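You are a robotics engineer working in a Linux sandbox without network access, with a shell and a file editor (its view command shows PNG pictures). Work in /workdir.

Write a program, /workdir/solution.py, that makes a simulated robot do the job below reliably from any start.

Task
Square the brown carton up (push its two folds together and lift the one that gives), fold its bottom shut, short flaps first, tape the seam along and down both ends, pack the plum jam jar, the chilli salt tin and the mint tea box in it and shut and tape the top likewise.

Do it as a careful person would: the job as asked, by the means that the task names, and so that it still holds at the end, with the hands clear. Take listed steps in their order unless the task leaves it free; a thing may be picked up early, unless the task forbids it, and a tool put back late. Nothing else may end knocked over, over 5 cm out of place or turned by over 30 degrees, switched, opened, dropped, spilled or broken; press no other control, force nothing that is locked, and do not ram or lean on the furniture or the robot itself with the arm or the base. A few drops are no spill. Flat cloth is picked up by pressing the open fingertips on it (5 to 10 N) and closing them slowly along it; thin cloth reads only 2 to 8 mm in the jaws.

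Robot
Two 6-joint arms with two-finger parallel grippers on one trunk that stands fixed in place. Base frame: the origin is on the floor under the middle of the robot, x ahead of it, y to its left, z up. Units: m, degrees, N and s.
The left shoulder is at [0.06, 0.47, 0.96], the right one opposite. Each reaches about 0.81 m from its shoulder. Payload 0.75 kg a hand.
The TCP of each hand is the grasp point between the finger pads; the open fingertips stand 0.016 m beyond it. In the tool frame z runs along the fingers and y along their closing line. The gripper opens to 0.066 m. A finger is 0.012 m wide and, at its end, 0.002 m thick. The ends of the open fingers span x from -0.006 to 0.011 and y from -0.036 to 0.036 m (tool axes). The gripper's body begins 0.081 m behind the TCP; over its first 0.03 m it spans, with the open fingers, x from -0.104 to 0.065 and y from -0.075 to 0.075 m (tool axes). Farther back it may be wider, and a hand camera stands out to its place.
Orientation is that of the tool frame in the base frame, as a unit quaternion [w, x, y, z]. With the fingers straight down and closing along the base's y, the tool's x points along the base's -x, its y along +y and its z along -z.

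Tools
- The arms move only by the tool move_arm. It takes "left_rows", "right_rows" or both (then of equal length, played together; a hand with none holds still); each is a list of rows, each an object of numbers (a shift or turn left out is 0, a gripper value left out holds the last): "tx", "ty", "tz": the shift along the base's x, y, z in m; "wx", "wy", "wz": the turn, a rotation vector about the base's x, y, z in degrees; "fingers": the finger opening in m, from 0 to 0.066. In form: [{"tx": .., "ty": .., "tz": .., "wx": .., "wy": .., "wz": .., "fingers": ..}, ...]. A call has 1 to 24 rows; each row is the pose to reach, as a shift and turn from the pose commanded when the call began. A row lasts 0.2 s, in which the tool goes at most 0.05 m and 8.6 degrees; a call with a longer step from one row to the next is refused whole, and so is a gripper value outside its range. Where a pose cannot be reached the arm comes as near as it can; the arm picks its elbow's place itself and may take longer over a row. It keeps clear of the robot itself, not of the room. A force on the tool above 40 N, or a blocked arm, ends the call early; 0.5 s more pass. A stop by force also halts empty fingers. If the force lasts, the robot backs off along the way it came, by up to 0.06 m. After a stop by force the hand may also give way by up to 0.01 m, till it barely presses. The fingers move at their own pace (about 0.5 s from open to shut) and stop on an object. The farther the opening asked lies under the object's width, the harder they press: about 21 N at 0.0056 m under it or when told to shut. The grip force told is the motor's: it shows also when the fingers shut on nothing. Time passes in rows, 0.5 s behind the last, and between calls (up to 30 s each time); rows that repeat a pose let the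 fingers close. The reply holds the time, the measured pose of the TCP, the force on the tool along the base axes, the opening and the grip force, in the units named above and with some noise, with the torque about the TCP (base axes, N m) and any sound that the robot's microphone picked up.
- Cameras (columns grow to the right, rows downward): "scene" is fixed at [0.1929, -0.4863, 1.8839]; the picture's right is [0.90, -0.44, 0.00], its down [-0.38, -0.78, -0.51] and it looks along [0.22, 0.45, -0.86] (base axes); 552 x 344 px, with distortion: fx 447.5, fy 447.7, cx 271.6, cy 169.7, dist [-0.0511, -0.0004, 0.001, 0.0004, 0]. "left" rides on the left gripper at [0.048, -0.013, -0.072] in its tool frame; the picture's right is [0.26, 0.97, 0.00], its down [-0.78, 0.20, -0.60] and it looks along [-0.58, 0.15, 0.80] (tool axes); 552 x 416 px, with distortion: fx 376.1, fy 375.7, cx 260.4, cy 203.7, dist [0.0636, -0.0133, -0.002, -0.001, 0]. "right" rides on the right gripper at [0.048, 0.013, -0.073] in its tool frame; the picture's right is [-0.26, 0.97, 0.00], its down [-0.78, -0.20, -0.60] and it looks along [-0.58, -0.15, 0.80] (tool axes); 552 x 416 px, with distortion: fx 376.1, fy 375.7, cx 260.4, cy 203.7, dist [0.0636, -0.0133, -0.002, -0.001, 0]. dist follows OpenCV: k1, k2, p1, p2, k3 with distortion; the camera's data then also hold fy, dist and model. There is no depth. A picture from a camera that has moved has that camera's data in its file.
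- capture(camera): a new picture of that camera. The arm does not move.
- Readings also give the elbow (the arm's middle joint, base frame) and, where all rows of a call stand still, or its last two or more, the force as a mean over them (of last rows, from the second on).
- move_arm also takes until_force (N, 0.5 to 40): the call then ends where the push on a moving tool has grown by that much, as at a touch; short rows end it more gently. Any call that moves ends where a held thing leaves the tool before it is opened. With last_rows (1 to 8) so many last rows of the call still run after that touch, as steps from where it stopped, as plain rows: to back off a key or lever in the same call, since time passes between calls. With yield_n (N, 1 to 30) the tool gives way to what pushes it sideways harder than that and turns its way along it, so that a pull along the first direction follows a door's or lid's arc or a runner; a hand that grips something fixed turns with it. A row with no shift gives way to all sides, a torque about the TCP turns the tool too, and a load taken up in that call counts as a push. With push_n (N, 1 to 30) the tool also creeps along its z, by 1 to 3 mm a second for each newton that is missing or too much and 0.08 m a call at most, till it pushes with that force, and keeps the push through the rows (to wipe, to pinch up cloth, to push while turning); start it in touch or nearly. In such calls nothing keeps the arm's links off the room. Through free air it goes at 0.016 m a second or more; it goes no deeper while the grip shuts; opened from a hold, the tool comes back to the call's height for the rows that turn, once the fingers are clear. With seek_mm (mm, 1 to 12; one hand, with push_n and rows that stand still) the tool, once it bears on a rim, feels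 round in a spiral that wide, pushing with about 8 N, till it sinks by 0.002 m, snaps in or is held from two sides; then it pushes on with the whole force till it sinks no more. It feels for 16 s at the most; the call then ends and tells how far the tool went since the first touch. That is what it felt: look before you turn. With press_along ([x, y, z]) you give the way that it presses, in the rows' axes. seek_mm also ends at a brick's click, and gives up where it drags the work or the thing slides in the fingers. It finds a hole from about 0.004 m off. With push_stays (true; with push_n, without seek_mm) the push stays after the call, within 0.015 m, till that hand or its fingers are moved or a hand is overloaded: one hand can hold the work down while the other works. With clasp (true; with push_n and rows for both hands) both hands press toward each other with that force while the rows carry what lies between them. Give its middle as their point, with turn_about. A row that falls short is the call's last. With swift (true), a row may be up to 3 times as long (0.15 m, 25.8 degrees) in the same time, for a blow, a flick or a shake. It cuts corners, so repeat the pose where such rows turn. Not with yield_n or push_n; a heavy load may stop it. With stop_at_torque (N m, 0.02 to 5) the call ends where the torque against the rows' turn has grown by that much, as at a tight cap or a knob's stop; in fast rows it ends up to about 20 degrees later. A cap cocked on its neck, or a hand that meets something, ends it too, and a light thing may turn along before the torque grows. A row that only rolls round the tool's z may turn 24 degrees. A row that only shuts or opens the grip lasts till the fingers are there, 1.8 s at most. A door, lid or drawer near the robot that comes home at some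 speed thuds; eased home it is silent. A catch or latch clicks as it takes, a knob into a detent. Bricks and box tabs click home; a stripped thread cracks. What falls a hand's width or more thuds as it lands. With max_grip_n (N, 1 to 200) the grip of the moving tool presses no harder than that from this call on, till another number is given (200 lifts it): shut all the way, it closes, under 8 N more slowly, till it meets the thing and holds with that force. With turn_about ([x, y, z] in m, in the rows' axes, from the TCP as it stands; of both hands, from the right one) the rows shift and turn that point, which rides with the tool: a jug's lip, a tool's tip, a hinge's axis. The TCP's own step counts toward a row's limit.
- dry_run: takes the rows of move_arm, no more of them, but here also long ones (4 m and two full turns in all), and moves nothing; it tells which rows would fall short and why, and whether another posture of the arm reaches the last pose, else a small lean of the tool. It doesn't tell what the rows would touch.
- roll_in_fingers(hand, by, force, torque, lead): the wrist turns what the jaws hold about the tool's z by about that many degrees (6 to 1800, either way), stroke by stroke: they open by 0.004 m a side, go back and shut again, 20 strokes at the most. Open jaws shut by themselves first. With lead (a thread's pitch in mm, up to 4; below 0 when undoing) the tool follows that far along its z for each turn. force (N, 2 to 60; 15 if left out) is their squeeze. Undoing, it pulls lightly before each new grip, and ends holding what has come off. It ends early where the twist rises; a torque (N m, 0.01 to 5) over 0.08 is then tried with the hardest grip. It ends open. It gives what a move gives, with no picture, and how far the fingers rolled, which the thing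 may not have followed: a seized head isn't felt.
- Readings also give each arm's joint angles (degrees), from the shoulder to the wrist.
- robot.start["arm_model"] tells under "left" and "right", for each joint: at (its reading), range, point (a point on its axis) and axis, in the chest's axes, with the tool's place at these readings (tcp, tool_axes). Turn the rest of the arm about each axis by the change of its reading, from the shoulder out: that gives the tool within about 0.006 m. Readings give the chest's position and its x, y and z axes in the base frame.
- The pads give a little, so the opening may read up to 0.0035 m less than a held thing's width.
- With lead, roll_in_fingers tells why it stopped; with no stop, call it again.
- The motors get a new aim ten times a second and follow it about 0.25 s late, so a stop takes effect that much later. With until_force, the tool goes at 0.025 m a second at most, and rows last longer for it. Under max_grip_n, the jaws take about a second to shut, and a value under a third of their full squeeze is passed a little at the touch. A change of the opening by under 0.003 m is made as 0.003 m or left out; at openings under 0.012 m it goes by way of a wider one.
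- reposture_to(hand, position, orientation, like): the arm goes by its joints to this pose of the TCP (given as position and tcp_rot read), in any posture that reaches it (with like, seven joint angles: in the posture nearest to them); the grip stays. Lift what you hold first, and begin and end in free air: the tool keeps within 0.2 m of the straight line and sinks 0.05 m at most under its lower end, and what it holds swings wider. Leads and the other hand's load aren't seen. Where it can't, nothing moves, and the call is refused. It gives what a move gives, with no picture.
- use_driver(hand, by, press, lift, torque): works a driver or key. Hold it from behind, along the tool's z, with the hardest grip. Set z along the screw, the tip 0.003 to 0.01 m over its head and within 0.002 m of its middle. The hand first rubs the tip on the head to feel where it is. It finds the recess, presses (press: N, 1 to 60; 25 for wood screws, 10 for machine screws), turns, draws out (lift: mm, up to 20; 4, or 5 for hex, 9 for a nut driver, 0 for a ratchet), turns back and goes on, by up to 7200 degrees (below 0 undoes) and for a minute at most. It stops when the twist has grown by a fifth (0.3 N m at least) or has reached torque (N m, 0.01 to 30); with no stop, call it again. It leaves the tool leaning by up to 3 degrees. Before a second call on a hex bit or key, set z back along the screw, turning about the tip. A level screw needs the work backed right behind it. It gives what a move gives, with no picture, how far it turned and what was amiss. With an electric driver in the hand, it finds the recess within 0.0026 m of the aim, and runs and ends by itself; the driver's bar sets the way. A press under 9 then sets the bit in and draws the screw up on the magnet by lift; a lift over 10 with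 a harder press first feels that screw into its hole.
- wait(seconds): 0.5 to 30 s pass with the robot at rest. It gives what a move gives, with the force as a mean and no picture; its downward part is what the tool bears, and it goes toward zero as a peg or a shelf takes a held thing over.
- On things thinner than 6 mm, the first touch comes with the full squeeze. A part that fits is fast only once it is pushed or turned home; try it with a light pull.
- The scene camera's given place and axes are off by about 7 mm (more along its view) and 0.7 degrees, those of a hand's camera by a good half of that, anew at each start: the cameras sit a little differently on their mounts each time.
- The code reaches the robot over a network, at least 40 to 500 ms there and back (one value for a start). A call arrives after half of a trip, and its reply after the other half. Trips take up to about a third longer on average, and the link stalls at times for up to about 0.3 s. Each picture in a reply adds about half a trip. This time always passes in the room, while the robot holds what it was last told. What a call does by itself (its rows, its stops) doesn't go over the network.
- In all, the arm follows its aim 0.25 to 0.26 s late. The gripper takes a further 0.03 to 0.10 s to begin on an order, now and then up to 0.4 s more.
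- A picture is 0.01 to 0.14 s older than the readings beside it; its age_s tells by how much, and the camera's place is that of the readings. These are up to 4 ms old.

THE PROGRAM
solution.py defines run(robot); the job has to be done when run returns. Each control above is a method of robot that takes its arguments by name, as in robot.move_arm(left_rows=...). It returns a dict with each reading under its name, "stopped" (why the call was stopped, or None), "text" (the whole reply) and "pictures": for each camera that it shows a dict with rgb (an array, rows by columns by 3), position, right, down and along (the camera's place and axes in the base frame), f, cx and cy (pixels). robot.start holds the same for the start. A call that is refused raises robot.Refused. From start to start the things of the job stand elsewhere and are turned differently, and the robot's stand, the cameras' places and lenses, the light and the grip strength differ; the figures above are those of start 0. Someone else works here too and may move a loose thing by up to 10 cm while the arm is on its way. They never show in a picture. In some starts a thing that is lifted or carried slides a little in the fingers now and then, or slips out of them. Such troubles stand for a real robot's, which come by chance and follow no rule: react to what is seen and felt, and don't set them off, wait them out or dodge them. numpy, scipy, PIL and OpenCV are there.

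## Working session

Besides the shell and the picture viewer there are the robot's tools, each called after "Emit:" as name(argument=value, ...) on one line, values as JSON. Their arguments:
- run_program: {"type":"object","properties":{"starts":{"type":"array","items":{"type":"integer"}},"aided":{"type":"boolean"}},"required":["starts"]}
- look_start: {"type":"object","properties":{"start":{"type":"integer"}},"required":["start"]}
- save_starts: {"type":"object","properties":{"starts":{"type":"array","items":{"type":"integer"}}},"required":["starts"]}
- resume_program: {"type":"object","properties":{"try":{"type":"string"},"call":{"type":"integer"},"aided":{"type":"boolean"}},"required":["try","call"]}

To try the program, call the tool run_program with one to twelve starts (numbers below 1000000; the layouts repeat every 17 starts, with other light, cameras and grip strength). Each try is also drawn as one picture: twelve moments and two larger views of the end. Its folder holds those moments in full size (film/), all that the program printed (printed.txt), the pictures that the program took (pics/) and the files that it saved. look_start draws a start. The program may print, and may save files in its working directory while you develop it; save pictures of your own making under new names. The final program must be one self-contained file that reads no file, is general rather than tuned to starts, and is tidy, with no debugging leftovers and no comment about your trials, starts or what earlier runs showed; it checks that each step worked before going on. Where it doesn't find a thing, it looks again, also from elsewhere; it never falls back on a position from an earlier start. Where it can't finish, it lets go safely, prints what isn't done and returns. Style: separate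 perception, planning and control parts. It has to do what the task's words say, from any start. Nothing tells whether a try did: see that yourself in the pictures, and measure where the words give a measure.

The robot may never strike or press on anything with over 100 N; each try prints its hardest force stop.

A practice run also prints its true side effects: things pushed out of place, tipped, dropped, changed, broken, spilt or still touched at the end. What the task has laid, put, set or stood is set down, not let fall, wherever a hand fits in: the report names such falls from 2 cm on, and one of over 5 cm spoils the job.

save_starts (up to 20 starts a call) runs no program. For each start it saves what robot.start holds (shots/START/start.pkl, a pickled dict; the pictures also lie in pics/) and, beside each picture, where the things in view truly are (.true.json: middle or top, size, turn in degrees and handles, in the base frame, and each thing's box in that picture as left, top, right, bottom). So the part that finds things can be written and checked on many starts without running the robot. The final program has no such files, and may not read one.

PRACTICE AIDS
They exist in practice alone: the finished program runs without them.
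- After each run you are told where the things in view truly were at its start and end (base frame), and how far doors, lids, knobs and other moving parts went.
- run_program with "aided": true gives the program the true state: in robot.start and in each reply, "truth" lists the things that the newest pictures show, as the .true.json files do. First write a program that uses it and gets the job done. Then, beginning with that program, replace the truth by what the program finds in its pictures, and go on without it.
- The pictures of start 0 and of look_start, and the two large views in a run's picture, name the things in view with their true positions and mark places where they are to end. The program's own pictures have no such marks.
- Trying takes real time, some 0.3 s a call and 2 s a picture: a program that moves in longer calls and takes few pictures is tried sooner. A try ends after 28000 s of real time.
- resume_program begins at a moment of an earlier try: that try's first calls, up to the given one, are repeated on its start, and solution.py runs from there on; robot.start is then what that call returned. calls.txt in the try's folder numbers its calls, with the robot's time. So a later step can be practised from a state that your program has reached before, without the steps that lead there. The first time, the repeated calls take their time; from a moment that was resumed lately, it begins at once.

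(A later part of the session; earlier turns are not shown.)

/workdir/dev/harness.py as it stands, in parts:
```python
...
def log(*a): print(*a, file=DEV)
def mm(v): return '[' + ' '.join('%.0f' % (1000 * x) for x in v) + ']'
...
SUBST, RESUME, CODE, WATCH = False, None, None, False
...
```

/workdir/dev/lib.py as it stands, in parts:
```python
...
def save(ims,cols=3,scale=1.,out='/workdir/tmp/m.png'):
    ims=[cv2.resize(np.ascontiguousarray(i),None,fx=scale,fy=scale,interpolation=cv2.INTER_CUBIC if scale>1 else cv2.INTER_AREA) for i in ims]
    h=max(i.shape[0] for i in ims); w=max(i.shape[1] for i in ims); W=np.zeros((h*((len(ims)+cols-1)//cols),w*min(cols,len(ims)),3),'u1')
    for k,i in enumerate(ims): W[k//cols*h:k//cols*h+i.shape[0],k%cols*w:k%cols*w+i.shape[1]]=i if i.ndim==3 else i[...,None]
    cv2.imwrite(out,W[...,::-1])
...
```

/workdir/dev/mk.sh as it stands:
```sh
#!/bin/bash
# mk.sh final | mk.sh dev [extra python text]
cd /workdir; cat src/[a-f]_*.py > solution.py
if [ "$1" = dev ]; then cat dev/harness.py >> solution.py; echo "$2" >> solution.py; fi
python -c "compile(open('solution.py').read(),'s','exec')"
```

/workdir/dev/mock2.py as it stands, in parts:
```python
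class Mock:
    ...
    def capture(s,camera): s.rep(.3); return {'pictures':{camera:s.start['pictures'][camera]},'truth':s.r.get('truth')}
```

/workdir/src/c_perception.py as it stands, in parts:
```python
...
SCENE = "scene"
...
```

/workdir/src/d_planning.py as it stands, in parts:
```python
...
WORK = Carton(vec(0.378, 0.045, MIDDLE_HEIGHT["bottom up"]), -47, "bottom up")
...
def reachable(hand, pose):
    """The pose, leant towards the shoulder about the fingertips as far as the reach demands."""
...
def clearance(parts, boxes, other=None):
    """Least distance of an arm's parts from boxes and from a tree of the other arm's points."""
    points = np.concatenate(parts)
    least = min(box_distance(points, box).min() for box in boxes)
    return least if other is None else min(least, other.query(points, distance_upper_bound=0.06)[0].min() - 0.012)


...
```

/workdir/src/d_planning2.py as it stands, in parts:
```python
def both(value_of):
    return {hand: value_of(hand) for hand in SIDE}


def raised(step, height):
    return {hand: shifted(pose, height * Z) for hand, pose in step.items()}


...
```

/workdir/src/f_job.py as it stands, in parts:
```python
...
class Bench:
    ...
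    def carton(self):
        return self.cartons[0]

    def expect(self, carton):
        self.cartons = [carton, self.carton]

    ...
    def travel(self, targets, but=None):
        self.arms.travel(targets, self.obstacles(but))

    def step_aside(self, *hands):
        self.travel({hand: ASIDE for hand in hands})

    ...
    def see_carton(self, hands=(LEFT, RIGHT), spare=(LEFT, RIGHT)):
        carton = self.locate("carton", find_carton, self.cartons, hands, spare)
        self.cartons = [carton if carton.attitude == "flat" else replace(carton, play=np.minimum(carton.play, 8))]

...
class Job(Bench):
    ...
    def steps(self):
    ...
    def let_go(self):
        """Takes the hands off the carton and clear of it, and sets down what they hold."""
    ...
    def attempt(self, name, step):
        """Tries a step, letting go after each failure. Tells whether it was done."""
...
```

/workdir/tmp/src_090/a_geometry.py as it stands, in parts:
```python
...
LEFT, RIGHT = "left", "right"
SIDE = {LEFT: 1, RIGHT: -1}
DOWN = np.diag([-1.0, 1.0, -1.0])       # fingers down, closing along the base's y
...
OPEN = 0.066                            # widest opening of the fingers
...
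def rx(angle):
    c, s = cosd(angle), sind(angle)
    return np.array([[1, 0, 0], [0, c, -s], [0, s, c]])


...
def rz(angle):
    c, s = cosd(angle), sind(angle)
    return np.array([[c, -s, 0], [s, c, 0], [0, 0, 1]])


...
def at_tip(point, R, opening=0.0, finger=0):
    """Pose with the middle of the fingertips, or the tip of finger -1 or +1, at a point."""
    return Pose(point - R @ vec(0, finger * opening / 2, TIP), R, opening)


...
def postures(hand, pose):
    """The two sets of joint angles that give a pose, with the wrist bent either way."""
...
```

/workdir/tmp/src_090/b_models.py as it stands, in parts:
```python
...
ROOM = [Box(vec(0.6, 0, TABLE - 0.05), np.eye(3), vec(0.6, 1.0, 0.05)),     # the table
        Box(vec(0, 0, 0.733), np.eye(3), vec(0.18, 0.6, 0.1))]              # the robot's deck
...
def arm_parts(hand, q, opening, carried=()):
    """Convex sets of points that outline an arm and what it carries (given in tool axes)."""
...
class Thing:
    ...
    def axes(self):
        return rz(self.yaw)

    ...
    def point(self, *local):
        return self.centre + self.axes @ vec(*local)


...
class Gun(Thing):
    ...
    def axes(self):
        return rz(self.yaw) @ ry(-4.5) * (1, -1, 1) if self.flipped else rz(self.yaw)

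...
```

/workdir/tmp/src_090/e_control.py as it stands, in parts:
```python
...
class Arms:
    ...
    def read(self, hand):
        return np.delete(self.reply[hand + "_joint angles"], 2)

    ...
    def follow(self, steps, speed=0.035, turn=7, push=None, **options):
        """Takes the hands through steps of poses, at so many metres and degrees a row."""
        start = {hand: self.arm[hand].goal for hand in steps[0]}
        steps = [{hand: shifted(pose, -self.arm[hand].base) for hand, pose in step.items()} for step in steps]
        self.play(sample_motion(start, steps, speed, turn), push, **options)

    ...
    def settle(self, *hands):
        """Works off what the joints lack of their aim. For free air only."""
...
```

```bash
cd /workdir; for r in 091_start279 092_start277; do echo == $r; grep -v "settle n1" runs/$r/dev.txt | cut -c1-185 | grep -v "note_losses" | head -75; done
```

```text
== 091_start279
RESUME ('090_start279', 272)
> 272 t=461 recover_gun pic 0
   274 locate step_aside n1 L lack[0 -1 -0] F[1 0 0] w0  | [315 -55 864] -67.0 bot 3 [? 93 ? 90] 
   275 locate travel n9 L lack[-0 0 1] F[1 0 2] w66  | [315 -55 864] -66.8 bot 3 [91 93 90 90] 
   278 locate step_aside n9 L lack[2 0 1] F[-1 0 -2] w66  | [315 -55 864] -67.0 bot 3 [? 93 ? 90] 
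  = tape gun pics 0.. shares [0.01, 0.61, 0.61, 0.02, 0.68, 0.68] cpu 12.5 found [398 296 777] 96.1 flipped true [404 295 767] 95.0 flipped 
> 278 t=480 recover_gun/see_shut pic 3
  = carton pics 3.. shares [0.13, 0.18, 0.76, 0.47, 0.76] cpu 2.5 found [315 -52 864] -66.4 bot 2 [90 90 90 90] true [315 -55 864] -67.0 bot 3 [90 93 90 90] 
   280 approach travel n9 L lack[-0 -2 2] F[0 0 1] w66  | [315 -55 864] -66.8 bot 3 [91 93 90 90] 
  = tape gun pics 4.. shares [0.66, 0.66, 0.66] cpu 5.3 found [398 297 777] 96.1 flipped true [404 295 767] 95.0 flipped 
> 282 t=485 recover_gun/drag_gun pic 6
   283 drag_gun travel n9 L lack[3 -1 2] F[-4 2 1] w20  | [315 -55 864] -67.0 bot 3 [91 93 90 90] 
   284 drag_gun move n5 L lack[-1 -3 -3] F[-6 4 19] w20   
   285 drag_gun move n21 L lack[-0 7 -2] F[1 -3 8] w20  | [315 -55 864] -67.0 bot 3 [? 93 ? 90] 
   286 drag_gun move n1 L lack[0 7 -3] F[2 -3 5] w20   
   287 drag_gun shift n4 L lack[-0 -0 -1] F[1 1 -2] w20   
   288 approach travel n9 L lack[-2 -1 -0] F[1 0 -2] w66  | [315 -55 864] -66.8 bot 3 [91 93 90 90] 
  = tape gun pics 6.. shares [0.67, 0.67, 0.68] cpu 5.0 found [390 531 777] 100.0 flipped true [398 530 768] 98.0 flipped 
> 290 t=505 recover_gun/relay_gun pic 8
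   291 relay_gun travel n19 L lack[0 -2 0] F[-4 2 -0] w46   
> 291 t=516 recover_gun/relay_gun/grip_handle pic 8
   292 grip_handle move n2 L lack[1 -2 -1] F[1 0 1] w46   
   295 grip_handle move n4 L lack[-6 2 -27] F[-10 7 35] w47   
TROUBLE grip_handle a move was cut short: stopped in row 1 (left hand): the force on the tool passed its limit at 48 N (the readings are from after the stop); the commanded pose is now 
> 296 t=522 let_go pic 8
   297 let_go follow n1 L lack[1 -1 0] F[-1 0 0] w66   
   298 let_go shift n5 L lack[-4 2 -4] F[1 -0 -2] w66 R lack[-1 0 3] F[-3 0 -2] w66  | [315 -55 864] -67.0 bot 3 [91 93 90 90] 
   299 let_go shift n8 L lack[-7 3 -6] F[-0 1 -2] w66   
> 301 t=530 recover_gun pic 8
  = tape gun pics 8.. shares [0.87] cpu 0.1 found [393 524 777] 99.1 flipped true [400 524 767] 98.0 flipped 
> 302 t=530 recover_gun/see_shut pic 9
  = carton pics 9.. shares [0.79, 0.47] cpu 0.5 found [315 -52 864] -66.4 bot 2 [90 90 90 90] true [315 -55 864] -67.0 bot 3 [90 93 90 90] 
   304 approach travel n6 L lack[-1 0 2] F[1 -0 2] w66  | [315 -55 864] -66.8 bot 3 [91 93 90 90] 
  = tape gun pics 10.. shares [0.7, 0.7, 0.7] cpu 4.3 found [392 526 777] 99.1 flipped true [400 524 767] 98.0 flipped 
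> 306 t=534 recover_gun/drag_gun pic 12
   307 approach travel n1 L lack[1 1 5] F[0 -0 1] w66   
  = tape gun pics 12.. shares [0.69, 0.7, 0.69] cpu 4.4 found [391 525 777] 99.4 flipped true [400 524 767] 98.0 flipped 
> 309 t=540 recover_gun/relay_gun pic 14
   310 relay_gun travel n18 L lack[1 -0 1] F[-3 2 1] w46   
> 310 t=549 recover_gun/relay_gun/grip_handle pic 14
   311 grip_handle move n2 L lack[-2 1 -1] F[0 0 0] w46   
   313 grip_handle move n4 L lack[1 -1 1] F[2 -0 1] w46   
   314 grip_handle grip n1 L lack[2 -2 3] F[-2 1 2] w22   
   315 relay_gun shift n20 L lack[1 -3 2] F[-6 4 -6] w22   
   316 relay_gun travel n21 L lack[1 0 1] F[-4 1 -6] w22  | [315 -55 864] -67.0 bot 3 [? 93 ? 90] 
   317 relay_gun travel n16 L lack[1 1 -1] F[-8 -1 -7] w22   
   318 relay_gun move n7 L lack[-4 -0 -3] F[3 0 2] w22   
   322 relay_gun move n21 L lack[3 -3 3] F[4 0 -1] w22   
   323 relay_gun move n21 L lack[5 -3 3] F[-1 -0 6] w22  | [315 -55 864] -66.8 bot 3 [91 93 90 90] 
   324 relay_gun move n2 L lack[3 -3 0] F[-3 3 15] w22   
> 324 t=585 recover_gun/relay_gun/release_handle pic 14
   325 release_handle grip n1 L lack[4 -3 4] F[-1 1 0] w50   
   326 release_handle shift n5 L lack[7 -3 3] F[0 1 -2] w50   
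   327 approach travel n21 L lack[1 1 1] F[1 0 -2] w66  | [315 -55 864] -67.0 bot 3 [? 93 ? 90] 
  = tape gun pics 14.. shares [0.78] cpu 0.2 found [544 491 769] 28.6 true [551 486 769] 28.0 
RESULT ok [0.402, 0.464, 0.769] 28.0 0
> 330 t=593 see_shut pic 17
  = carton pics 17.. shares [0.8, 0.48] cpu 0.9 found [315 -52 864] -66.4 bot 2 [90 90 90 90] true [315 -55 864] -67.0 bot 3 [90 93 90 90] 
> 333 t=593 centre_carton pic 20
   335 approach travel n21 L lack[-1 -0 -1] F[-6 4 -1] w66 R lack[1 -2 3] F[1 0 2] w66  | [315 -55 864] -66.8 bot 3 [91 93 90 90] 
   337 approach travel n7 L lack[-0 1 -3] F[-7 5 0] w66 R lack[2 -1 2] F[-0 -0 1] w66   
  = carton pics 20.. shares [0.88] cpu 0.8 found [314 -52 864] -66.8 bot 3 [90 90 90 89] true [315 -55 864] -66.8 bot 3 [91 93 90 90] 
   342 centre_carton follow n4 L lack[1 -1 -2] F[-1 -0 0] w66 R lack[0 -1 2] F[-1 -2 1] w66   
   350 centre_carton follow n5 L lack[-1 -0 3] F[10 -2 -0] w66 R lack[5 -1 0] F[-7 -6 -0] w66  | [312 -55 864] -63.3 bot 3 [91 93 90 90] 
   352 centre_carton follow n5 L lack[-1 -1 -1] F[3 7 -2] w66 R lack[4 -1 -3] F[-6 -3 -2] w66  | [310 -52 869] -63.6 bot 3 [90 93 90 90] 
   354 centre_carton follow n5 L lack[2 1 2] F[12 -2 -1] w66 R lack[4 -0 -1] F[-6 -6 1] w66  | [332 -38 864] -59.0 bot 3 [90 93 90 90] 
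   356 centre_carton follow n5 L lack[2 2 -1] F[10 -1 -1] w66 R lack[2 -1 -2] F[-6 -6 2] w66  | [361 -28 864] -53.9 bot 3 [90 93 90 90] 
   358 centre_carton follow n5 L lack[2 3 2] F[11 -1 -0] w66 R lack[1 1 -2] F[-5 -7 -0] w66  | [387 -16 864] -49.5 bot 3 [90 93 90 90] 
   360 centre_carton follow n5 L lack[-0 4 1] F[11 -1 -1] w66 R lack[-0 2 -1] F[-5 -6 -0] w66  | [416 1 864] -45.6 bot 3 [90 93 90 90] 
   362 centre_carton follow n1 L lack[-0 3 -1] F[3 2 1] w66 R lack[-2 1 -3] F[-2 -3 1] w66  | [416 2 864] -45.4 bot 3 [90 93 90 90] 
   364 centre_carton follow n3 L lack[-2 -2 2] F[-6 2 -0] w66 R lack[-1 1 -4] F[1 3 -1] w66  | [415 2 864] -45.2 bot 3 [90 93 90 90] 
   366 centre_carton follow n3 L lack[-2 -1 6] F[0 -1 -2] w66 R lack[-1 1 -3] F[0 3 0] w66   
  = carton pics 23.. shares [0.41, 0.1, 0.96, 0.96, 0.96] cpu 3.2 found [413 5 864] -45.5 bot 1 [90 90 91 89] true [415 2 864] -45.2 bot 3 [90 93 90 90] 
TROUBLE centre_carton the carton is not at its work place
Trouble('the carton is not at its work place')
== 092_start277
RESUME ('090_start277', 262)
> 262 t=466 recover_gun pic 0
  = tape gun pics 0.. shares [0.01, 0.93, 0.93] cpu 4.9 found [651 195 769] 88.5 true None 
> 263 t=466 recover_gun/see_shut pic 1
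  = carton pics 1.. shares [0.41, 0.27, 0.83, 0.61, 0.83] cpu 2.0 found [320 -13 864] -59.2 bot -0 [90 90 90 90] true None 
   265 approach travel n14 L lack[2 1 1] F[-3 3 -1] w66  | [322 -13 864] -59.0 bot 0 [94 94 91 91] 
  = tape gun pics 2.. shares [0.94] cpu 0.3 found [654 195 769] 87.8 true [654 196 769] 88.0 
> 267 t=477 recover_gun/drag_gun pic 4
   268 drag_gun travel n9 L lack[-0 0 -2] F[-5 3 -0] w20  | [321 -13 864] -59.0 bot 0 [94 94 91 91] 
   269 drag_gun move n5 L lack[-1 -0 -3] F[-2 1 16] w20   
   270 drag_gun move n21 L lack[1 6 -1] F[5 -4 5] w20  | [321 -13 864] -59.0 bot 0 [94 ? 91 91] 
   271 drag_gun move n12 L lack[-0 6 -1] F[3 -2 6] w20  | [321 -13 864] -59.0 bot 0 [94 94 ? 91] 
   272 drag_gun shift n4 L lack[-0 -1 -0] F[-1 0 -1] w20   
   273 approach travel n8 L lack[-1 0 0] F[2 -0 0] w66  | [321 -13 864] -59.0 bot 0 [94 94 91 91] 
  = tape gun pics 4.. shares [0.75] cpu 0.2 found [499 569 769] 109.1 true [485 570 769] 117.0 BAD
   276 approach travel n2 L lack[-0 -0 -2] F[3 -0 0] w66   
  = tape gun pics 6.. shares [0.89] cpu 0.3 found [484 570 769] 116.7 true [485 570 769] 117.0 
RESULT ok [0.504, 0.421, 0.769] 117.0 0
> 279 t=497 see_shut pic 9
  = carton pics 9.. shares [0.85, 0.62] cpu 0.9 found [319 -13 864] -59.2 bot -0 [90 90 90 90] true None 
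> 282 t=497 centre_carton pic 12
   284 approach travel n21 L lack[0 1 1] F[-4 2 1] w66 R lack[-0 -1 2] F[1 1 2] w66  | [322 -13 864] -59.0 bot 0 [94 94 91 91] 
   286 approach travel n12 L lack[-0 -1 -2] F[-2 1 0] w66 R lack[1 0 2] F[-0 0 2] w66   
  = carton pics 12.. shares [0.85] cpu 0.7 found [320 -12 864] -59.1 bot 1 [90 90 89 90] true [322 -13 864] -59.0 bot 0 [94 94 91 91] 
   291 centre_carton follow n3 L lack[-0 -0 -2] F[-7 5 -0] w66 R lack[1 0 3] F[-0 -3 1] w66   
   299 centre_carton follow n3 L lack[2 1 -1] F[9 2 -1] w66 R lack[3 0 2] F[-7 -7 2] w66  | [321 -13 864] -58.4 bot 0 [94 94 91 91] 
   301 centre_carton follow n1 L lack[2 1 5] F[10 1 -1] w66 R lack[2 -0 -0] F[-6 -5 -2] w66  | [322 -13 864] -58.4 bot 0 [94 94 91 91] 
   303 centre_carton follow n3 L lack[2 1 2] F[11 -1 -0] w66 R lack[2 1 1] F[-7 -6 0] w66  | [340 -4 864] -55.9 bot 0 [94 94 91 91] 
   305 centre_carton follow n3 L lack[1 2 2] F[12 -0 -0] w66 R lack[2 1 1] F[-6 -8 0] w66  | [359 6 864] -52.6 bot 0 [94 94 91 91] 
   307 centre_carton follow n3 L lack[2 1 3] F[10 0 -0] w66 R lack[2 0 1] F[-7 -8 1] w66  | [376 17 864] -50.0 bot 0 [94 94 91 91] 
   309 centre_carton follow n3 L lack[2 2 3] F[11 1 -2] w66 R lack[2 1 0] F[-6 -7 0] w66  | [394 29 864] -47.3 bot 0 [94 94 91 91] 
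   311 centre_carton follow n1 L lack[-0 -0 0] F[5 3 0] w66 R lack[1 -1 -1] F[-4 -2 2] w66  | [396 30 864] -47.3 bot 0 [94 94 91 91] 
   313 centre_carton follow n3 L lack[2 -0 2] F[-4 2 -0] w66 R lack[-0 -1 -2] F[2 4 -1] w66  | [394 29 864] -47.3 bot 0 [94 94 91 91] 
   315 centre_carton follow n3 L lack[1 -0 -1] F[-3 0 -1] w66 R lack[-0 -0 -1] F[1 4 -1] w66   
  = carton pics 15.. shares [0.97, 0.36] cpu 1.6 found [393 29 864] -47.6 bot -0 [90 90 89 90] true [394 29 864] -47.3 bot 0 [94 94 91 91] 
```

```bash
cd /workdir && ls runs/092_start277/pics | tail -42 | grep png | tr '\n' ' '; ls runs/091_start279/film | tr '\n' ' '; python - <<'E'
exec(open('/workdir/dev/lib.py').read())
ims=[]
for r in ('091_start279','092_start277'):
    F=sorted(glob.glob(f'/workdir/runs/{r}/pics/*scene.png'))
    for f in (F[-10],F[-7],F[-4]) : 
        im=cv2.imread(f)[...,::-1]; ims.append(im[90:330,150:430])
save(ims,3,2.)
E
```

```text
324_scene.png 326_scene.png 327_scene.png 328_left.png 329_right.png 331_scene.png 333_scene.png 335_scene.png 337_scene.png 339_scene.png 341_scene.png 343_scene.png 345_scene.png 347_scene.png 349_scene.png 351_scene.png 353_scene.png 355_scene.png 356_scene.png 357_left.png 358_right.png 00_0s.png 01_53s.png 02_122s.png 03_206s.png 04_330s.png 05_470s.png 06_569s.png 07_602s.png 08_609s.png 09_616s.png 10_625s.png 11_630s.png 
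```

View /workdir/tmp/m.png

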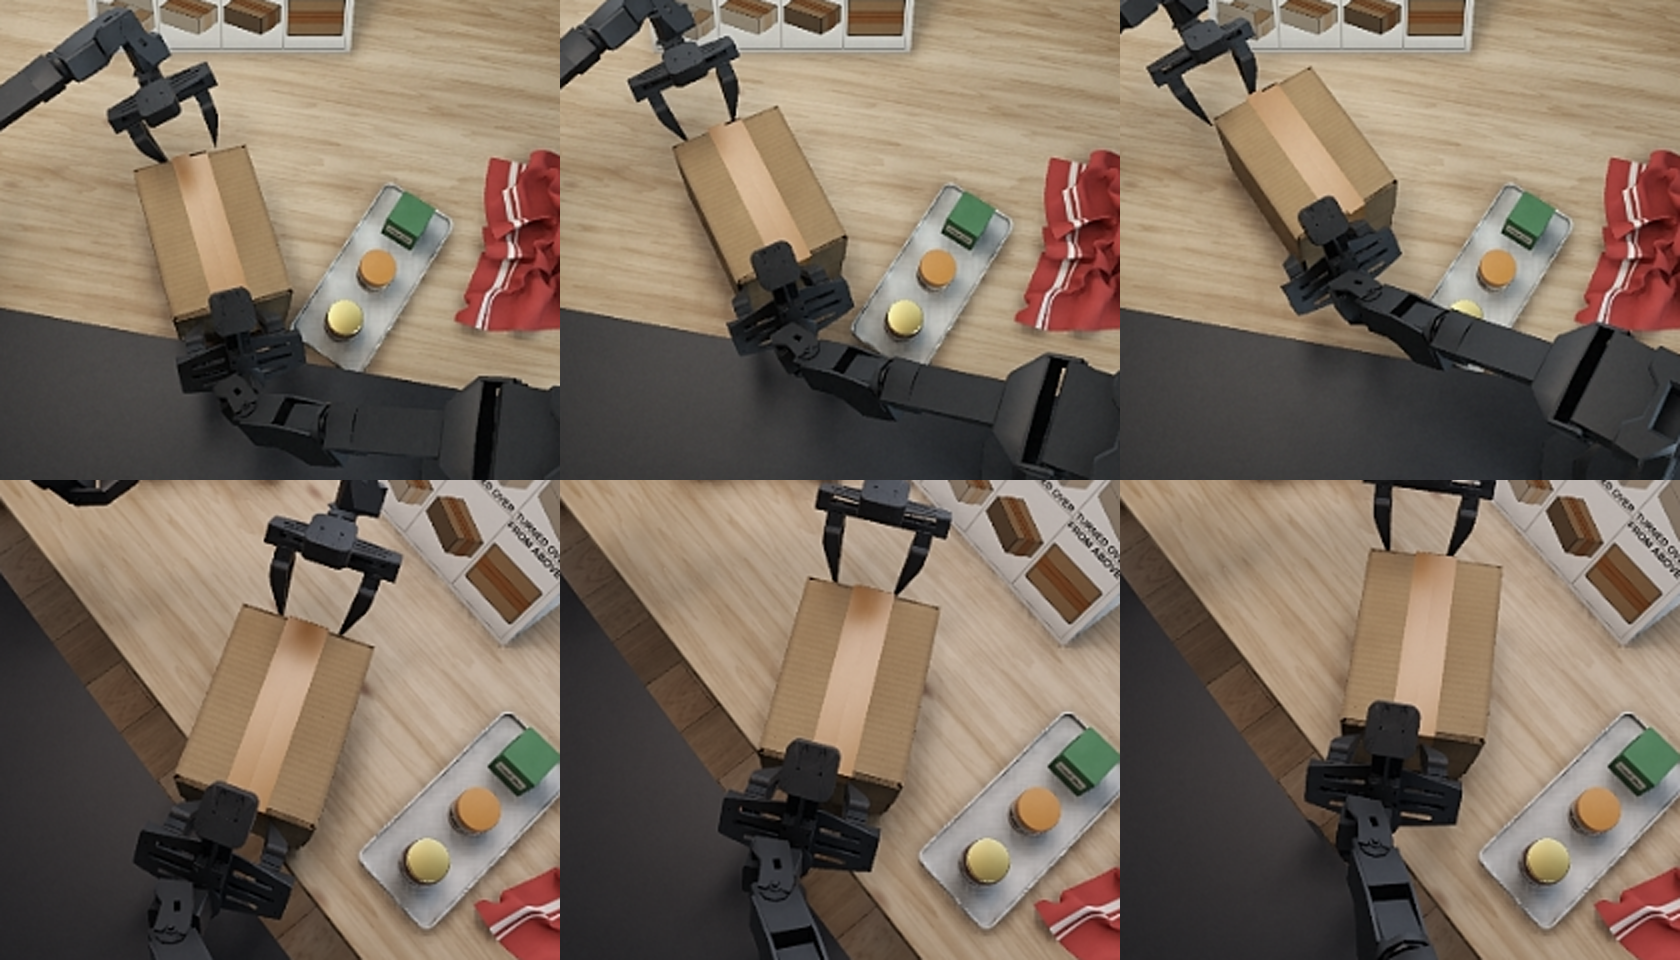

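```bash
cd /workdir && cat > tmp/t_hold.py <<'E'
def CODE(j):
    global WATCH
    for n, step in j.steps()[:3]:
        if not j.attempt(n, step): return
    arms = j.arms
    def ends(carton, gap, z, pitch, roll, opening):
        return both(lambda hand: at_tip(carton.point(0, SIDE[hand] * (0.111 + gap), z), carton.axes @ rx(-pitch * SIDE[hand]) @ rz(roll[hand]) @ DOWN, opening))
    def true():
        arms.robot.capture(camera=SCENE); return arms.robot.tc
    sign = 1
    for z, pitch, roll, opening in ((0.022, 45, (-90, 90), OPEN), (0.0, 45, (-90, 90), OPEN), (0.022, 60, (-90, 90), OPEN), (0.022, 30, (-90, 90), OPEN), (0.022, 45, (0, 0), 0.0), (0.022, 45, (-45, 45), 0.0)):
        roll = dict(zip(SIDE, roll)); P = lambda c, gap: ends(c, gap, z, pitch, roll, opening)
        try:
            j.see_carton(()); c = j.carton; t0 = true()
            j.travel(raised(P(c, 0.045), 0.03)); arms.follow([P(c, 0.012)], speed=0.02); arms.settle(LEFT, RIGHT)
            press = both(lambda hand: c.axes @ Y * -7 * SIDE[hand])
            arms.follow([P(c, 0)], speed=0.008, push=press)
            up = replace(c, centre=c.point(0, 0, 0.012)); arms.follow([P(up, 0)], speed=0.008, push=press)
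            m = replace(c, centre=c.point(-0.025 * sign, 0, 0.012)); arms.follow([P(m, 0)], speed=0.008, push=press); t1 = true()
            m = replace(c, centre=c.point(-0.025 * sign, 0, 0)); arms.follow([P(m, 0)], speed=0.008, push=press)
            arms.follow([P(m, 0.012)], speed=0.005); arms.follow([raised(P(m, 0.06), 0.06)]); j.expect(m)
            log('VARIANT', z, pitch, roll, opening, 'asked', -25 * sign, 'got', mm((t1.centre - t0.centre) @ c.axes))
            if abs((t1.centre - t0.centre) @ c.axes[:, 0]) > .012: sign = -sign
            j.step_aside(LEFT, RIGHT)
        except Trouble as e:
            log('VARIANT', z, pitch, roll, 'failed', e); j.let_go()
E
dev/mk.sh dev "$(cat tmp/t_hold.py)"
```

```text
(no output)
```

Emit:
run_program(starts=[277], aided=true)

```text
start 277: the program ran to its end; ended at 351 s after 197 calls; force stops 0; side effects: none; picture: runs/093_start277/film.png
truly, at the start (base frame, m): plum jam jar middle [0.368, -0.236, 0.775], turned -87.0 degrees; brown carton inside top [0.338, 0.18, 0.818], turned -99.0 degrees; chilli salt tin middle [0.458, -0.23, 0.77], turned -87.0 degrees; mint tea box middle [0.548, -0.225, 0.777], turned -87.0 degrees; brown carton left bottom flap middle [0.303, 0.216, 0.748], turned to 0.0 degrees (shut 90.0, open 0.0); brown carton front bottom flap middle [0.294, 0.187, 0.742], turned to 0.0 degrees (shut 90.0, open 0.0); brown carton left wall middle [0.384, 0.203, 0.748], turned to 2.0 degrees (shut 90.0, open 0.0); brown carton back bottom flap middle [0.27, 0.039, 0.751], turned to 0.0 degrees (shut 90.0, open 0.0); brown carton back wall middle [0.355, 0.025, 0.751], turned to 178.0 degrees (shut 90.0, open 0.0); brown carton left top flap middle [0.466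, 0.189, 0.748], turned to 0.0 degrees (shut 90.0, open 0.0); brown carton front top flap middle [0.465, 0.159, 0.742], turned to 0.0 degrees (shut 90.0, open 0.0); brown carton right wall middle [0.35, -0.005, 0.744], turned to 2.0 degrees (shut 90.0, open 0.0); brown carton back top flap middle [0.44, 0.011, 0.751], turned to 0.0 degrees (shut 90.0, open 0.0); brown carton right top flap middle [0.431, -0.018, 0.744], turned to -0.0 degrees (shut 90.0, open 0.0); pantry tray middle [0.458, -0.23, 0.746], turned -87.0 degrees; red tape gun middle [0.431, 0.431, 0.769], turned -8.0 degrees
truly, at the end (base frame, m): brown carton middle [0.318, 0.033, 0.864], turned -29.0 degrees; plum jam jar middle [0.368, -0.236, 0.775], turned -87.0 degrees; brown carton inside top [0.355, 0.1, 0.906], turned -29.0 degrees; chilli salt tin middle [0.458, -0.23, 0.77], turned -87.0 degrees; mint tea box middle [0.548, -0.225, 0.777], turned -87.0 degrees; red tape gun middle [0.431, 0.431, 0.769], turned -8.0 degrees; brown carton left bottom flap middle [0.286, 0.132, 0.946], turned to -0.3 degrees (shut 90.0, open 0.0); tea towel middle [0.534, -0.451, 0.752], its own corners [[0.391, -0.312, 0.741], [0.41, -0.555, 0.741], [0.662, -0.578, 0.741], [0.659, -0.345, 0.741]], 48% lying open; brown carton back bottom flap middle [0.44, 0.126, 0.95], turned to 0.0 degrees (shut 90.0, open 0.0); brown carton left wall middle [0.286, 0.132, 0.864], turned to 65.7 degrees (shut 90.0, open 0.0); brown carton back wall middle [0.44, 0.126, 0.864], turned to 114.3 degrees (shut 90.0, open 0.0); pantry tray middle [0.458, -0.23, 0.746], turned -87.0 degrees; brown carton left top flap middle [0.286, 0.132, 0.782], turned to 0.0 degrees (shut 90.0, open 0.0)
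truly, parts that move: brown carton left bottom flap turns from 90 (shut) to 0 (open) degrees: 0 at the start, -0.5 to 0.4 on the way, -0.3 at the end; brown carton front bottom flap turns from 90 (shut) to 0 (open) degrees: 0 at the start, 0 to 0.1 on the way, 0.1 at the end; brown carton left wall turns from 90 (shut) to 0 (open) degrees: 2 at the start, 2 to 135 on the way, 65.7 at the end; brown carton back bottom flap turns from 90 (shut) to 0 (open) degrees: 0 at the start, 0 to 0 on the way, 0 at the end; brown carton back wall turns from 90 (shut) to 0 (open) degrees: 178 at the start, 45 to 178 on the way, 114.3 at the end; brown carton left top flap turns from 90 (shut) to 0 (open) degrees: 0 at the start, 0 to 0 on the way, 0 at the end; brown carton front top flap turns from 90 (shut) to 0 (open) degrees: 0 at the start, 0 to 1.2 on the way, 0.9 at the end; brown carton right wall turns from 90 (shut) to 0 (open) degrees: 2 at the start, 2 to 92.4 on the way, 65.7 at the end
```

```bash
cd /workdir; grep "VARIANT" runs/093_start277/dev.txt; grep -l "centre_carton follow" runs/*/dev.txt | tr '\n' ' '
```

```text
VARIANT 0.022 45 {'left': -90, 'right': 90} 0.066 asked -25 got [-23 -5 0]
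VARIANT 0.0 45 {'left': -90, 'right': 90} 0.066 asked 25 got [4 -3 0]
VARIANT 0.022 60 {'left': -90, 'right': 90} 0.066 asked 25 got [1 3 0]
VARIANT 0.022 30 {'left': -90, 'right': 90} 0.066 asked 25 got [19 10 0]
VARIANT 0.022 45 {'left': 0, 'right': 0} failed the right arm cannot reach [ 0.523 -0.003  0.926]
VARIANT 0.022 45 {'left': -45, 'right': 45} failed the right arm cannot reach [ 0.522 -0.004  0.926]
runs/083_start10/dev.txt runs/083_start11/dev.txt runs/083_start12/dev.txt runs/083_start14/dev.txt runs/083_start16/dev.txt runs/083_start5/dev.txt runs/083_start8/dev.txt runs/089_start265/dev.txt runs/089_start267/dev.txt runs/090_start272/dev.txt runs/090_start275/dev.txt runs/090_start279/dev.txt runs/091_start279/dev.txt runs/092_start277/dev.txt 
```

```bash
cd /workdir && grep -v "settle" runs/093_start277/dev.txt | grep "CODE follow\|VARIANT" | cut -c1-150 | head -32; grep -A12 -m1 "centre_carton follow" runs/083_start10/dev.txt | grep -v settle | cut -c1-160;  grep "turn_over follow" runs/089_start264/dev.txt | cut -c1-160 | head -7;  grep "turn_over follow" runs/089_start265/dev.txt | cut -c1-160 | head -7
```

```text
   124 CODE follow n3 L lack[1 0 1] F[7 -2 -0] w66 R lack[1 1 3] F[-1 -2 1] w66   
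   128 CODE follow n3 L lack[-0 2 -1] F[10 1 -0] w66 R lack[0 1 1] F[-8 -8 1] w66  | [382 50 864] -46.5 bot 1 [-0 0 0 0] 
   129 CODE follow n2 L lack[12 14 -3] F[-1 1 -2] w66 R lack[-4 1 -4] F[-2 -1 -3] w66  | [361 63 864] -23.2 bot 25 [-0 0 0 0] 
   130 CODE follow n4 L lack[12 15 -1] F[5 -2 -1] w66 R lack[-8 2 -4] F[-2 -2 0] w66  | [362 62 864] -21.4 bot 27 [-0 0 0 0] 
   132 CODE follow n2 L lack[11 14 -3] F[1 -2 1] w66 R lack[-7 -1 -5] F[1 1 2] w66  | [363 64 864] -20.9 bot 26 [-0 0 0 0] 
   133 CODE follow n3 L lack[-2 -2 -1] F[-6 2 1] w66 R lack[-3 1 -2] F[2 3 -1] w66  | [363 64 864] -21.2 bot 25 [-0 0 0 0] 
   134 CODE follow n3 L lack[-1 -2 -1] F[-6 1 -1] w66 R lack[-2 -0 -2] F[1 3 -1] w66  | [363 64 864] -21.4 bot 25 [-0 0 0 0] 
VARIANT 0.022 45 {'left': -90, 'right': 90} 0.066 asked -25 got [-23 -5 0]
   141 CODE follow n3 L lack[-1 -0 0] F[1 -1 1] w66 R lack[-0 2 2] F[-1 -2 1] w66  | [364 64 864] -21.2 bot 21 [-0 0 0 0] 
   145 CODE follow n3 L lack[6 8 0] F[0 2 1] w66 R lack[-0 -3 -4] F[-3 -4 0] w66  | [366 59 864] -1.3 bot 20 [-0 0 0 0] 
   146 CODE follow n2 L lack[7 8 -0] F[-0 2 -3] w66 R lack[0 -3 -5] F[-1 -2 -0] w66  | [366 59 864] -0.8 bot 21 [-0 0 0 0] 
   147 CODE follow n4 L lack[8 11 -1] F[-3 2 -0] w66 R lack[2 -4 -4] F[-3 -3 1] w66  | [366 58 864] 1.6 bot 23 [-0 0 0 0] 
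   149 CODE follow n2 L lack[8 11 -2] F[1 1 2] w66 R lack[1 -6 -6] F[-0 0 1] w66  | [366 58 864] 3.5 bot 24 [-0 0 0 0] 
   150 CODE follow n3 L lack[1 0 1] F[-0 -0 1] w66 R lack[-0 -2 -3] F[1 2 -2] w66   
   151 CODE follow n3 L lack[-0 -1 3] F[-0 1 -2] w66 R lack[0 -2 -4] F[2 2 -2] w66   
VARIANT 0.0 45 {'left': -90, 'right': 90} 0.066 asked 25 got [4 -3 0]
   158 CODE follow n3 L lack[1 -1 2] F[-2 2 1] w66 R lack[-0 1 1] F[-3 -3 1] w66  | [366 61 864] 3.5 bot 21 [-0 0 0 0] 
   162 CODE follow n3 L lack[3 5 -2] F[-2 2 0] w66 R lack[6 -7 -1] F[-3 -4 1] w66  | [370 61 864] 22.2 bot 20 [-0 0 0 0] 
   163 CODE follow n2 L lack[4 6 -4] F[1 1 -3] w66 R lack[8 -7 -1] F[-0 -1 -2] w66  | [370 61 864] 23.0 bot 20 [-0 0 0 0] 
   164 CODE follow n4 L lack[6 9 -2] F[-2 2 1] w66 R lack[13 -10 -1] F[-3 -1 2] w66  | [368 62 864] 27.9 bot 24 [-0 0 0 0] 
   166 CODE follow n2 L lack[4 9 -4] F[1 -0 2] w66 R lack[10 -11 -3] F[1 -0 1] w66  | [368 62 864] 28.6 bot 24 [-0 0 0 0] 
   167 CODE follow n3 L lack[1 2 -3] F[2 -2 -1] w66 R lack[3 -3 1] F[4 2 -2] w66   
   168 CODE follow n3 L lack[-1 1 -0] F[0 0 -2] w66 R lack[0 -2 -0] F[3 2 -1] w66   
VARIANT 0.022 60 {'left': -90, 'right': 90} 0.066 asked 25 got [1 3 0]
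   175 CODE follow n3 L lack[0 -1 3] F[-2 2 0] w66 R lack[-2 0 -2] F[-0 1 1] w66  | [368 62 864] 29.1 bot 20 [-0 0 0 0] 
   179 CODE follow n3 L lack[-2 1 -2] F[-2 3 0] w66 R lack[12 -12 -3] F[-4 -5 0] w66  | [379 76 864] 53.8 bot 26 [-0 0 0 0] 
   180 CODE follow n2 L lack[-2 3 -5] F[-0 1 -2] w66 R lack[14 -12 -0] F[-0 -1 -2] w66  | [380 76 864] 55.1 bot 27 [-0 0 0 0] 
   181 CODE follow n4 L lack[0 4 -2] F[-4 3 0] w66 R lack[19 -15 -3] F[-4 -5 -1] w66  | [381 80 864] 59.6 bot 29 [-0 0 0 0] 
   183 CODE follow n2 L lack[-2 4 -4] F[-0 1 2] w66 R lack[17 -17 -5] F[1 1 2] w66  | [380 79 864] 62.1 bot 29 [-0 0 0 0] 
   184 CODE follow n3 L lack[0 1 -2] F[2 -3 0] w66 R lack[1 -1 -1] F[6 5 0] w66  | [379 80 864] 60.6 bot 24 [-0 0 0 0] 
   185 CODE follow n3 L lack[0 0 -2] F[2 -2 0] w66 R lack[0 0 2] F[-0 -0 -1] w66   
VARIANT 0.022 30 {'left': -90, 'right': 90} 0.066 asked 25 got [19 10 0]
   331 centre_carton follow n3 L lack[-0 0 -1] F[7 -3 -1] w0 R lack[2 -1 -0] F[-1 -2 1] w0   
   335 centre_carton follow n3 L lack[1 1 1] F[12 0 -2] w0 R lack[1 -1 3] F[-6 -8 0] w0  | [365 40 790] -53.2 upr -2 [-2 0 -21 -27] 
   336 centre_carton follow n1 L lack[1 -0 3] F[6 4 -2] w0 R lack[0 -1 5] F[-6 -5 -2] w0  | [365 40 790] -53.6 upr -2 [-2 0 -21 -27] 
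   337 centre_carton follow n2 L lack[-0 1 0] F[11 1 -2] w0 R lack[1 -3 1] F[-4 0 -2] w0  | [364 41 790] -52.6 upr -2 [-2 0 -21 -27] 
   338 centre_carton follow n2 L lack[-1 -1 0] F[10 2 -0] w0 R lack[0 -3 0] F[-2 -0 -2] w0  | [364 42 790] -49.5 upr -2 [-2 0 -21 -27] 
   339 centre_carton follow n2 L lack[0 -1 1] F[9 2 -2] w0 R lack[1 -2 -0] F[-3 -1 -2] w0  | [362 40 790] -46.5 upr -2 [-2 0 -21 -27] 
   340 centre_carton follow n2 L lack[-1 -1 0] F[10 2 -2] w0 R lack[-1 -1 -0] F[-2 0 -3] w0  | [360 39 790] -43.5 upr -2 [-2 0 -21 -27] 
   341 centre_carton follow n1 L lack[-0 -0 -1] F[2 4 0] w0 R lack[-1 -1 0] F[-2 -2 2] w0  | [360 38 790] -43.3 upr -2 [-2 0 -21 -27] 
   342 centre_carton follow n3 L lack[-0 -3 2] F[-5 2 1] w0 R lack[-2 -1 2] F[2 2 -2] w0  | [358 36 790] -43.1 upr -2 [-1 0 -21 -27] 
   343 centre_carton follow n3 L lack[-2 -3 4] F[-0 1 -2] w0 R lack[0 -1 1] F[1 3 -1] w0   
   238 turn_over follow n4 L lack[-1 1 -3] F[-7 3 2] w66 R lack[2 -1 1] F[0 -1 1] w0   
   242 turn_over follow n3 L lack[0 -0 2] F[9 4 -1] w66 R lack[-1 1 -1] F[-7 -8 2] w0  | [385 44 864] -45.9 bot 2 [93 93 90 90] 
   243 turn_over follow n2 L lack[-1 -0 -1] F[-1 4 0] w66 R lack[-1 1 2] F[-3 -4 -4] w0  | [386 44 871] -46.0 bot 2 [93 93 90 90] 
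   244 turn_over follow n8 L lack[-2 2 -2] F[6 3 -2] w66 R lack[1 -2 0] F[-2 -1 -3] w0  | [361 32 884] -25.5 bot 2 [93 93 90 90] 
   245 turn_over follow n5 L lack[1 2 -2] F[6 3 -3] w66 R lack[0 -0 1] F[-2 -4 -3] w0  | [360 32 890] -25.5 bot 3 [92 93 90 90] 
   246 turn_over follow n6 L lack[1 2 -1] F[-0 4 1] w66 R lack[-1 -1 -2] F[-1 -3 -0] w0  | [364 31 893] -26.1 lyi 3 [92 92 90 90] 
   247 turn_over follow n5 L lack[-1 3 -1] F[2 4 0] w66 R lack[-2 -0 -3] F[-2 -4 -0] w0  | [368 28 892] -27.3 lyi 3 [92 92 90 90] 
   264 turn_over follow n4 L lack[0 2 -4] F[-0 -0 0] w66 R lack[1 -2 1] F[1 1 2] w0   
   268 turn_over follow n3 L lack[5 0 0] F[6 4 -1] w66 R lack[0 2 1] F[-6 -9 2] w0  | [378 46 864] -48.2 bot 0 [94 94 91 90] 
   269 turn_over follow n2 L lack[5 -1 2] F[3 3 -2] w66 R lack[-0 2 2] F[-5 -3 -2] w0  | [378 46 871] -48.0 bot 0 [94 94 91 90] 
   270 turn_over follow n8 L lack[1 3 -2] F[5 2 -2] w66 R lack[1 -1 -1] F[-1 0 -2] w0  | [354 34 875] -27.6 bot 0 [94 94 91 90] 
   271 turn_over follow n5 L lack[3 3 -1] F[4 3 -2] w66 R lack[2 -0 1] F[-2 -4 -2] w0  | [355 32 886] -27.0 bot 0 [94 94 91 90] 
   272 turn_over follow n6 L lack[3 2 1] F[-2 5 0] w66 R lack[0 -1 -2] F[-2 -2 -2] w0  | [358 30 890] -26.4 bot 0 [94 94 91 90] 
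   273 turn_over follow n5 L lack[2 2 -2] F[-3 4 2] w66 R lack[-0 0 -1] F[-1 -3 0] w0  | [365 26 887] -29.1 bot 0 [94 94 91 90] 
```

```bash
cd /workdir && cat > tmp/t_hold.py <<'E'
def ends(carton, gap, z, pitch, roll, opening):
    return both(lambda hand: at_tip(carton.point(0, SIDE[hand] * (0.111 + gap), z), carton.axes @ rx(-pitch * SIDE[hand]) @ rz(roll[hand]) @ DOWN, opening))
VARS = ((0.022, 45, (-90, 90), OPEN), (-0.014, 45, (-90, 90), OPEN), (0.0, 62, (-90, 90), OPEN), (0.022, 30, (-90, 90), OPEN), (0.022, 45, (90, 90), OPEN), (0.0, 45, (0, 0), 0.0), (0.0, 60, (90, 90), OPEN))
def CODE(j):
    for n, step in j.steps()[:4]:
        if not j.attempt(n, step): return
    arms = j.arms
    def true():
        arms.robot.capture(camera=SCENE); return arms.robot.tc
    for z, pitch, roll, opening in VARS:
        roll = dict(zip(SIDE, roll)); P = lambda c, gap: ends(c, gap, z, pitch, roll, opening)
        try:
            j.see_carton(()); c = j.carton; t0 = true(); sign = 1 if (c.centre - WORK.centre) @ c.axes[:, 0] > 0 else -1
            j.travel(raised(P(c, 0.045), 0.03)); arms.follow([P(c, 0.012)], speed=0.02); arms.settle(LEFT, RIGHT)
            press = both(lambda hand: c.axes @ Y * -8 * SIDE[hand])
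            arms.follow([P(c, 0)], speed=0.008, push=press)
            up = replace(c, centre=c.point(0, 0, 0.02)); arms.follow([P(up, 0)], speed=0.008, push=press); t2 = true()
            m = replace(c, centre=c.point(-0.025 * sign, 0, 0.02)); arms.follow([P(m, 0)], speed=0.008, push=press); t1 = true()
            m = replace(c, centre=c.point(-0.025 * sign, 0, 0)); arms.follow([P(m, 0)], speed=0.008, push=press)
            arms.follow([P(m, 0.012)], speed=0.005); arms.follow([raised(P(m, 0.04), 0.06)]); j.expect(m)
            log('VARIANT', z, pitch, roll, opening, 'asked', -25 * sign, 'got', mm((t2.centre - t0.centre) @ c.axes), mm((t1.centre - t0.centre) @ c.axes))
            j.step_aside(LEFT, RIGHT)
        except Trouble as e:
            log('VARIANT', z, pitch, roll, 'failed', e); j.let_go()
E
cat > tmp/g8.py <<'E'
exec(open('/workdir/dev/lib.py').read()); exec(open('/workdir/tmp/t_hold.py').read())
for z,pitch,roll,op in VARS:
    P=ends(WORK,0,z,pitch,dict(zip(SIDE,roll)),op)
    print(z,pitch,roll,[(postures(h,reachable(h,P[h]))[0].round(),round(clearance(arm_parts(h,postures(h,reachable(h,P[h]))[0],op),ROOM),3)) for h in SIDE])
E
python tmp/g8.py; dev/mk.sh dev "$(cat tmp/t_hold.py)"; grep -n "^def at_tip" -A4 src/a_geometry.py
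```

```text
0.022 45 (-90, 90) [(array([  26.,   52.,   50.,   42.,   96., -113.]), np.float64(0.1)), (array([ 70.,  14., 117., -70.,  20.,  88.]), np.float64(0.07))]
-0.014 45 (-90, 90) [(array([  26.,   54.,   52.,   41.,   93., -116.]), np.float64(0.1)), (array([ 70.,  19., 118., -88.,  18., 107.]), np.float64(0.035))]
0.0 62 (-90, 90) [(array([  22.,   62.,   44.,   55.,  103., -116.]), np.float64(0.098)), (array([  73.,   21.,  127., -132.,   36.,  153.]), np.float64(0.02))]
0.022 30 (-90, 90) [(array([  30.,   46.,   55.,   29.,   89., -110.]), np.float64(0.102)), (array([ 67.,  17., 105., -22.,  32.,  40.]), np.float64(0.097))]
0.022 45 (90, 90) [(array([26., 52., 50., 42., 96., 67.]), np.float64(0.1)), (array([ 70.,  14., 117., -70.,  20.,  88.]), np.float64(0.07))]
0.0 45 (0, 0) [(array([ 26.,  53.,  51.,  41.,  94., -25.]), np.float64(0.1)), (array([  70.,   17.,  118.,  -81.,   19., -170.]), np.float64(0.045))]
0.0 60 (90, 90) [(array([ 22.,  61.,  45.,  54., 102.,  64.]), np.float64(0.077)), (array([  72.,   20.,  126., -129.,   33.,  150.]), np.float64(0.023))]
97:def at_tip(point, R, opening=0.0, finger=0):
98-    """Pose with the middle of the fingertips, or the tip of finger -1 or +1, at a point."""
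99-    return Pose(point - R @ vec(0, finger * opening / 2, TIP), R, opening)
100-
101-
```

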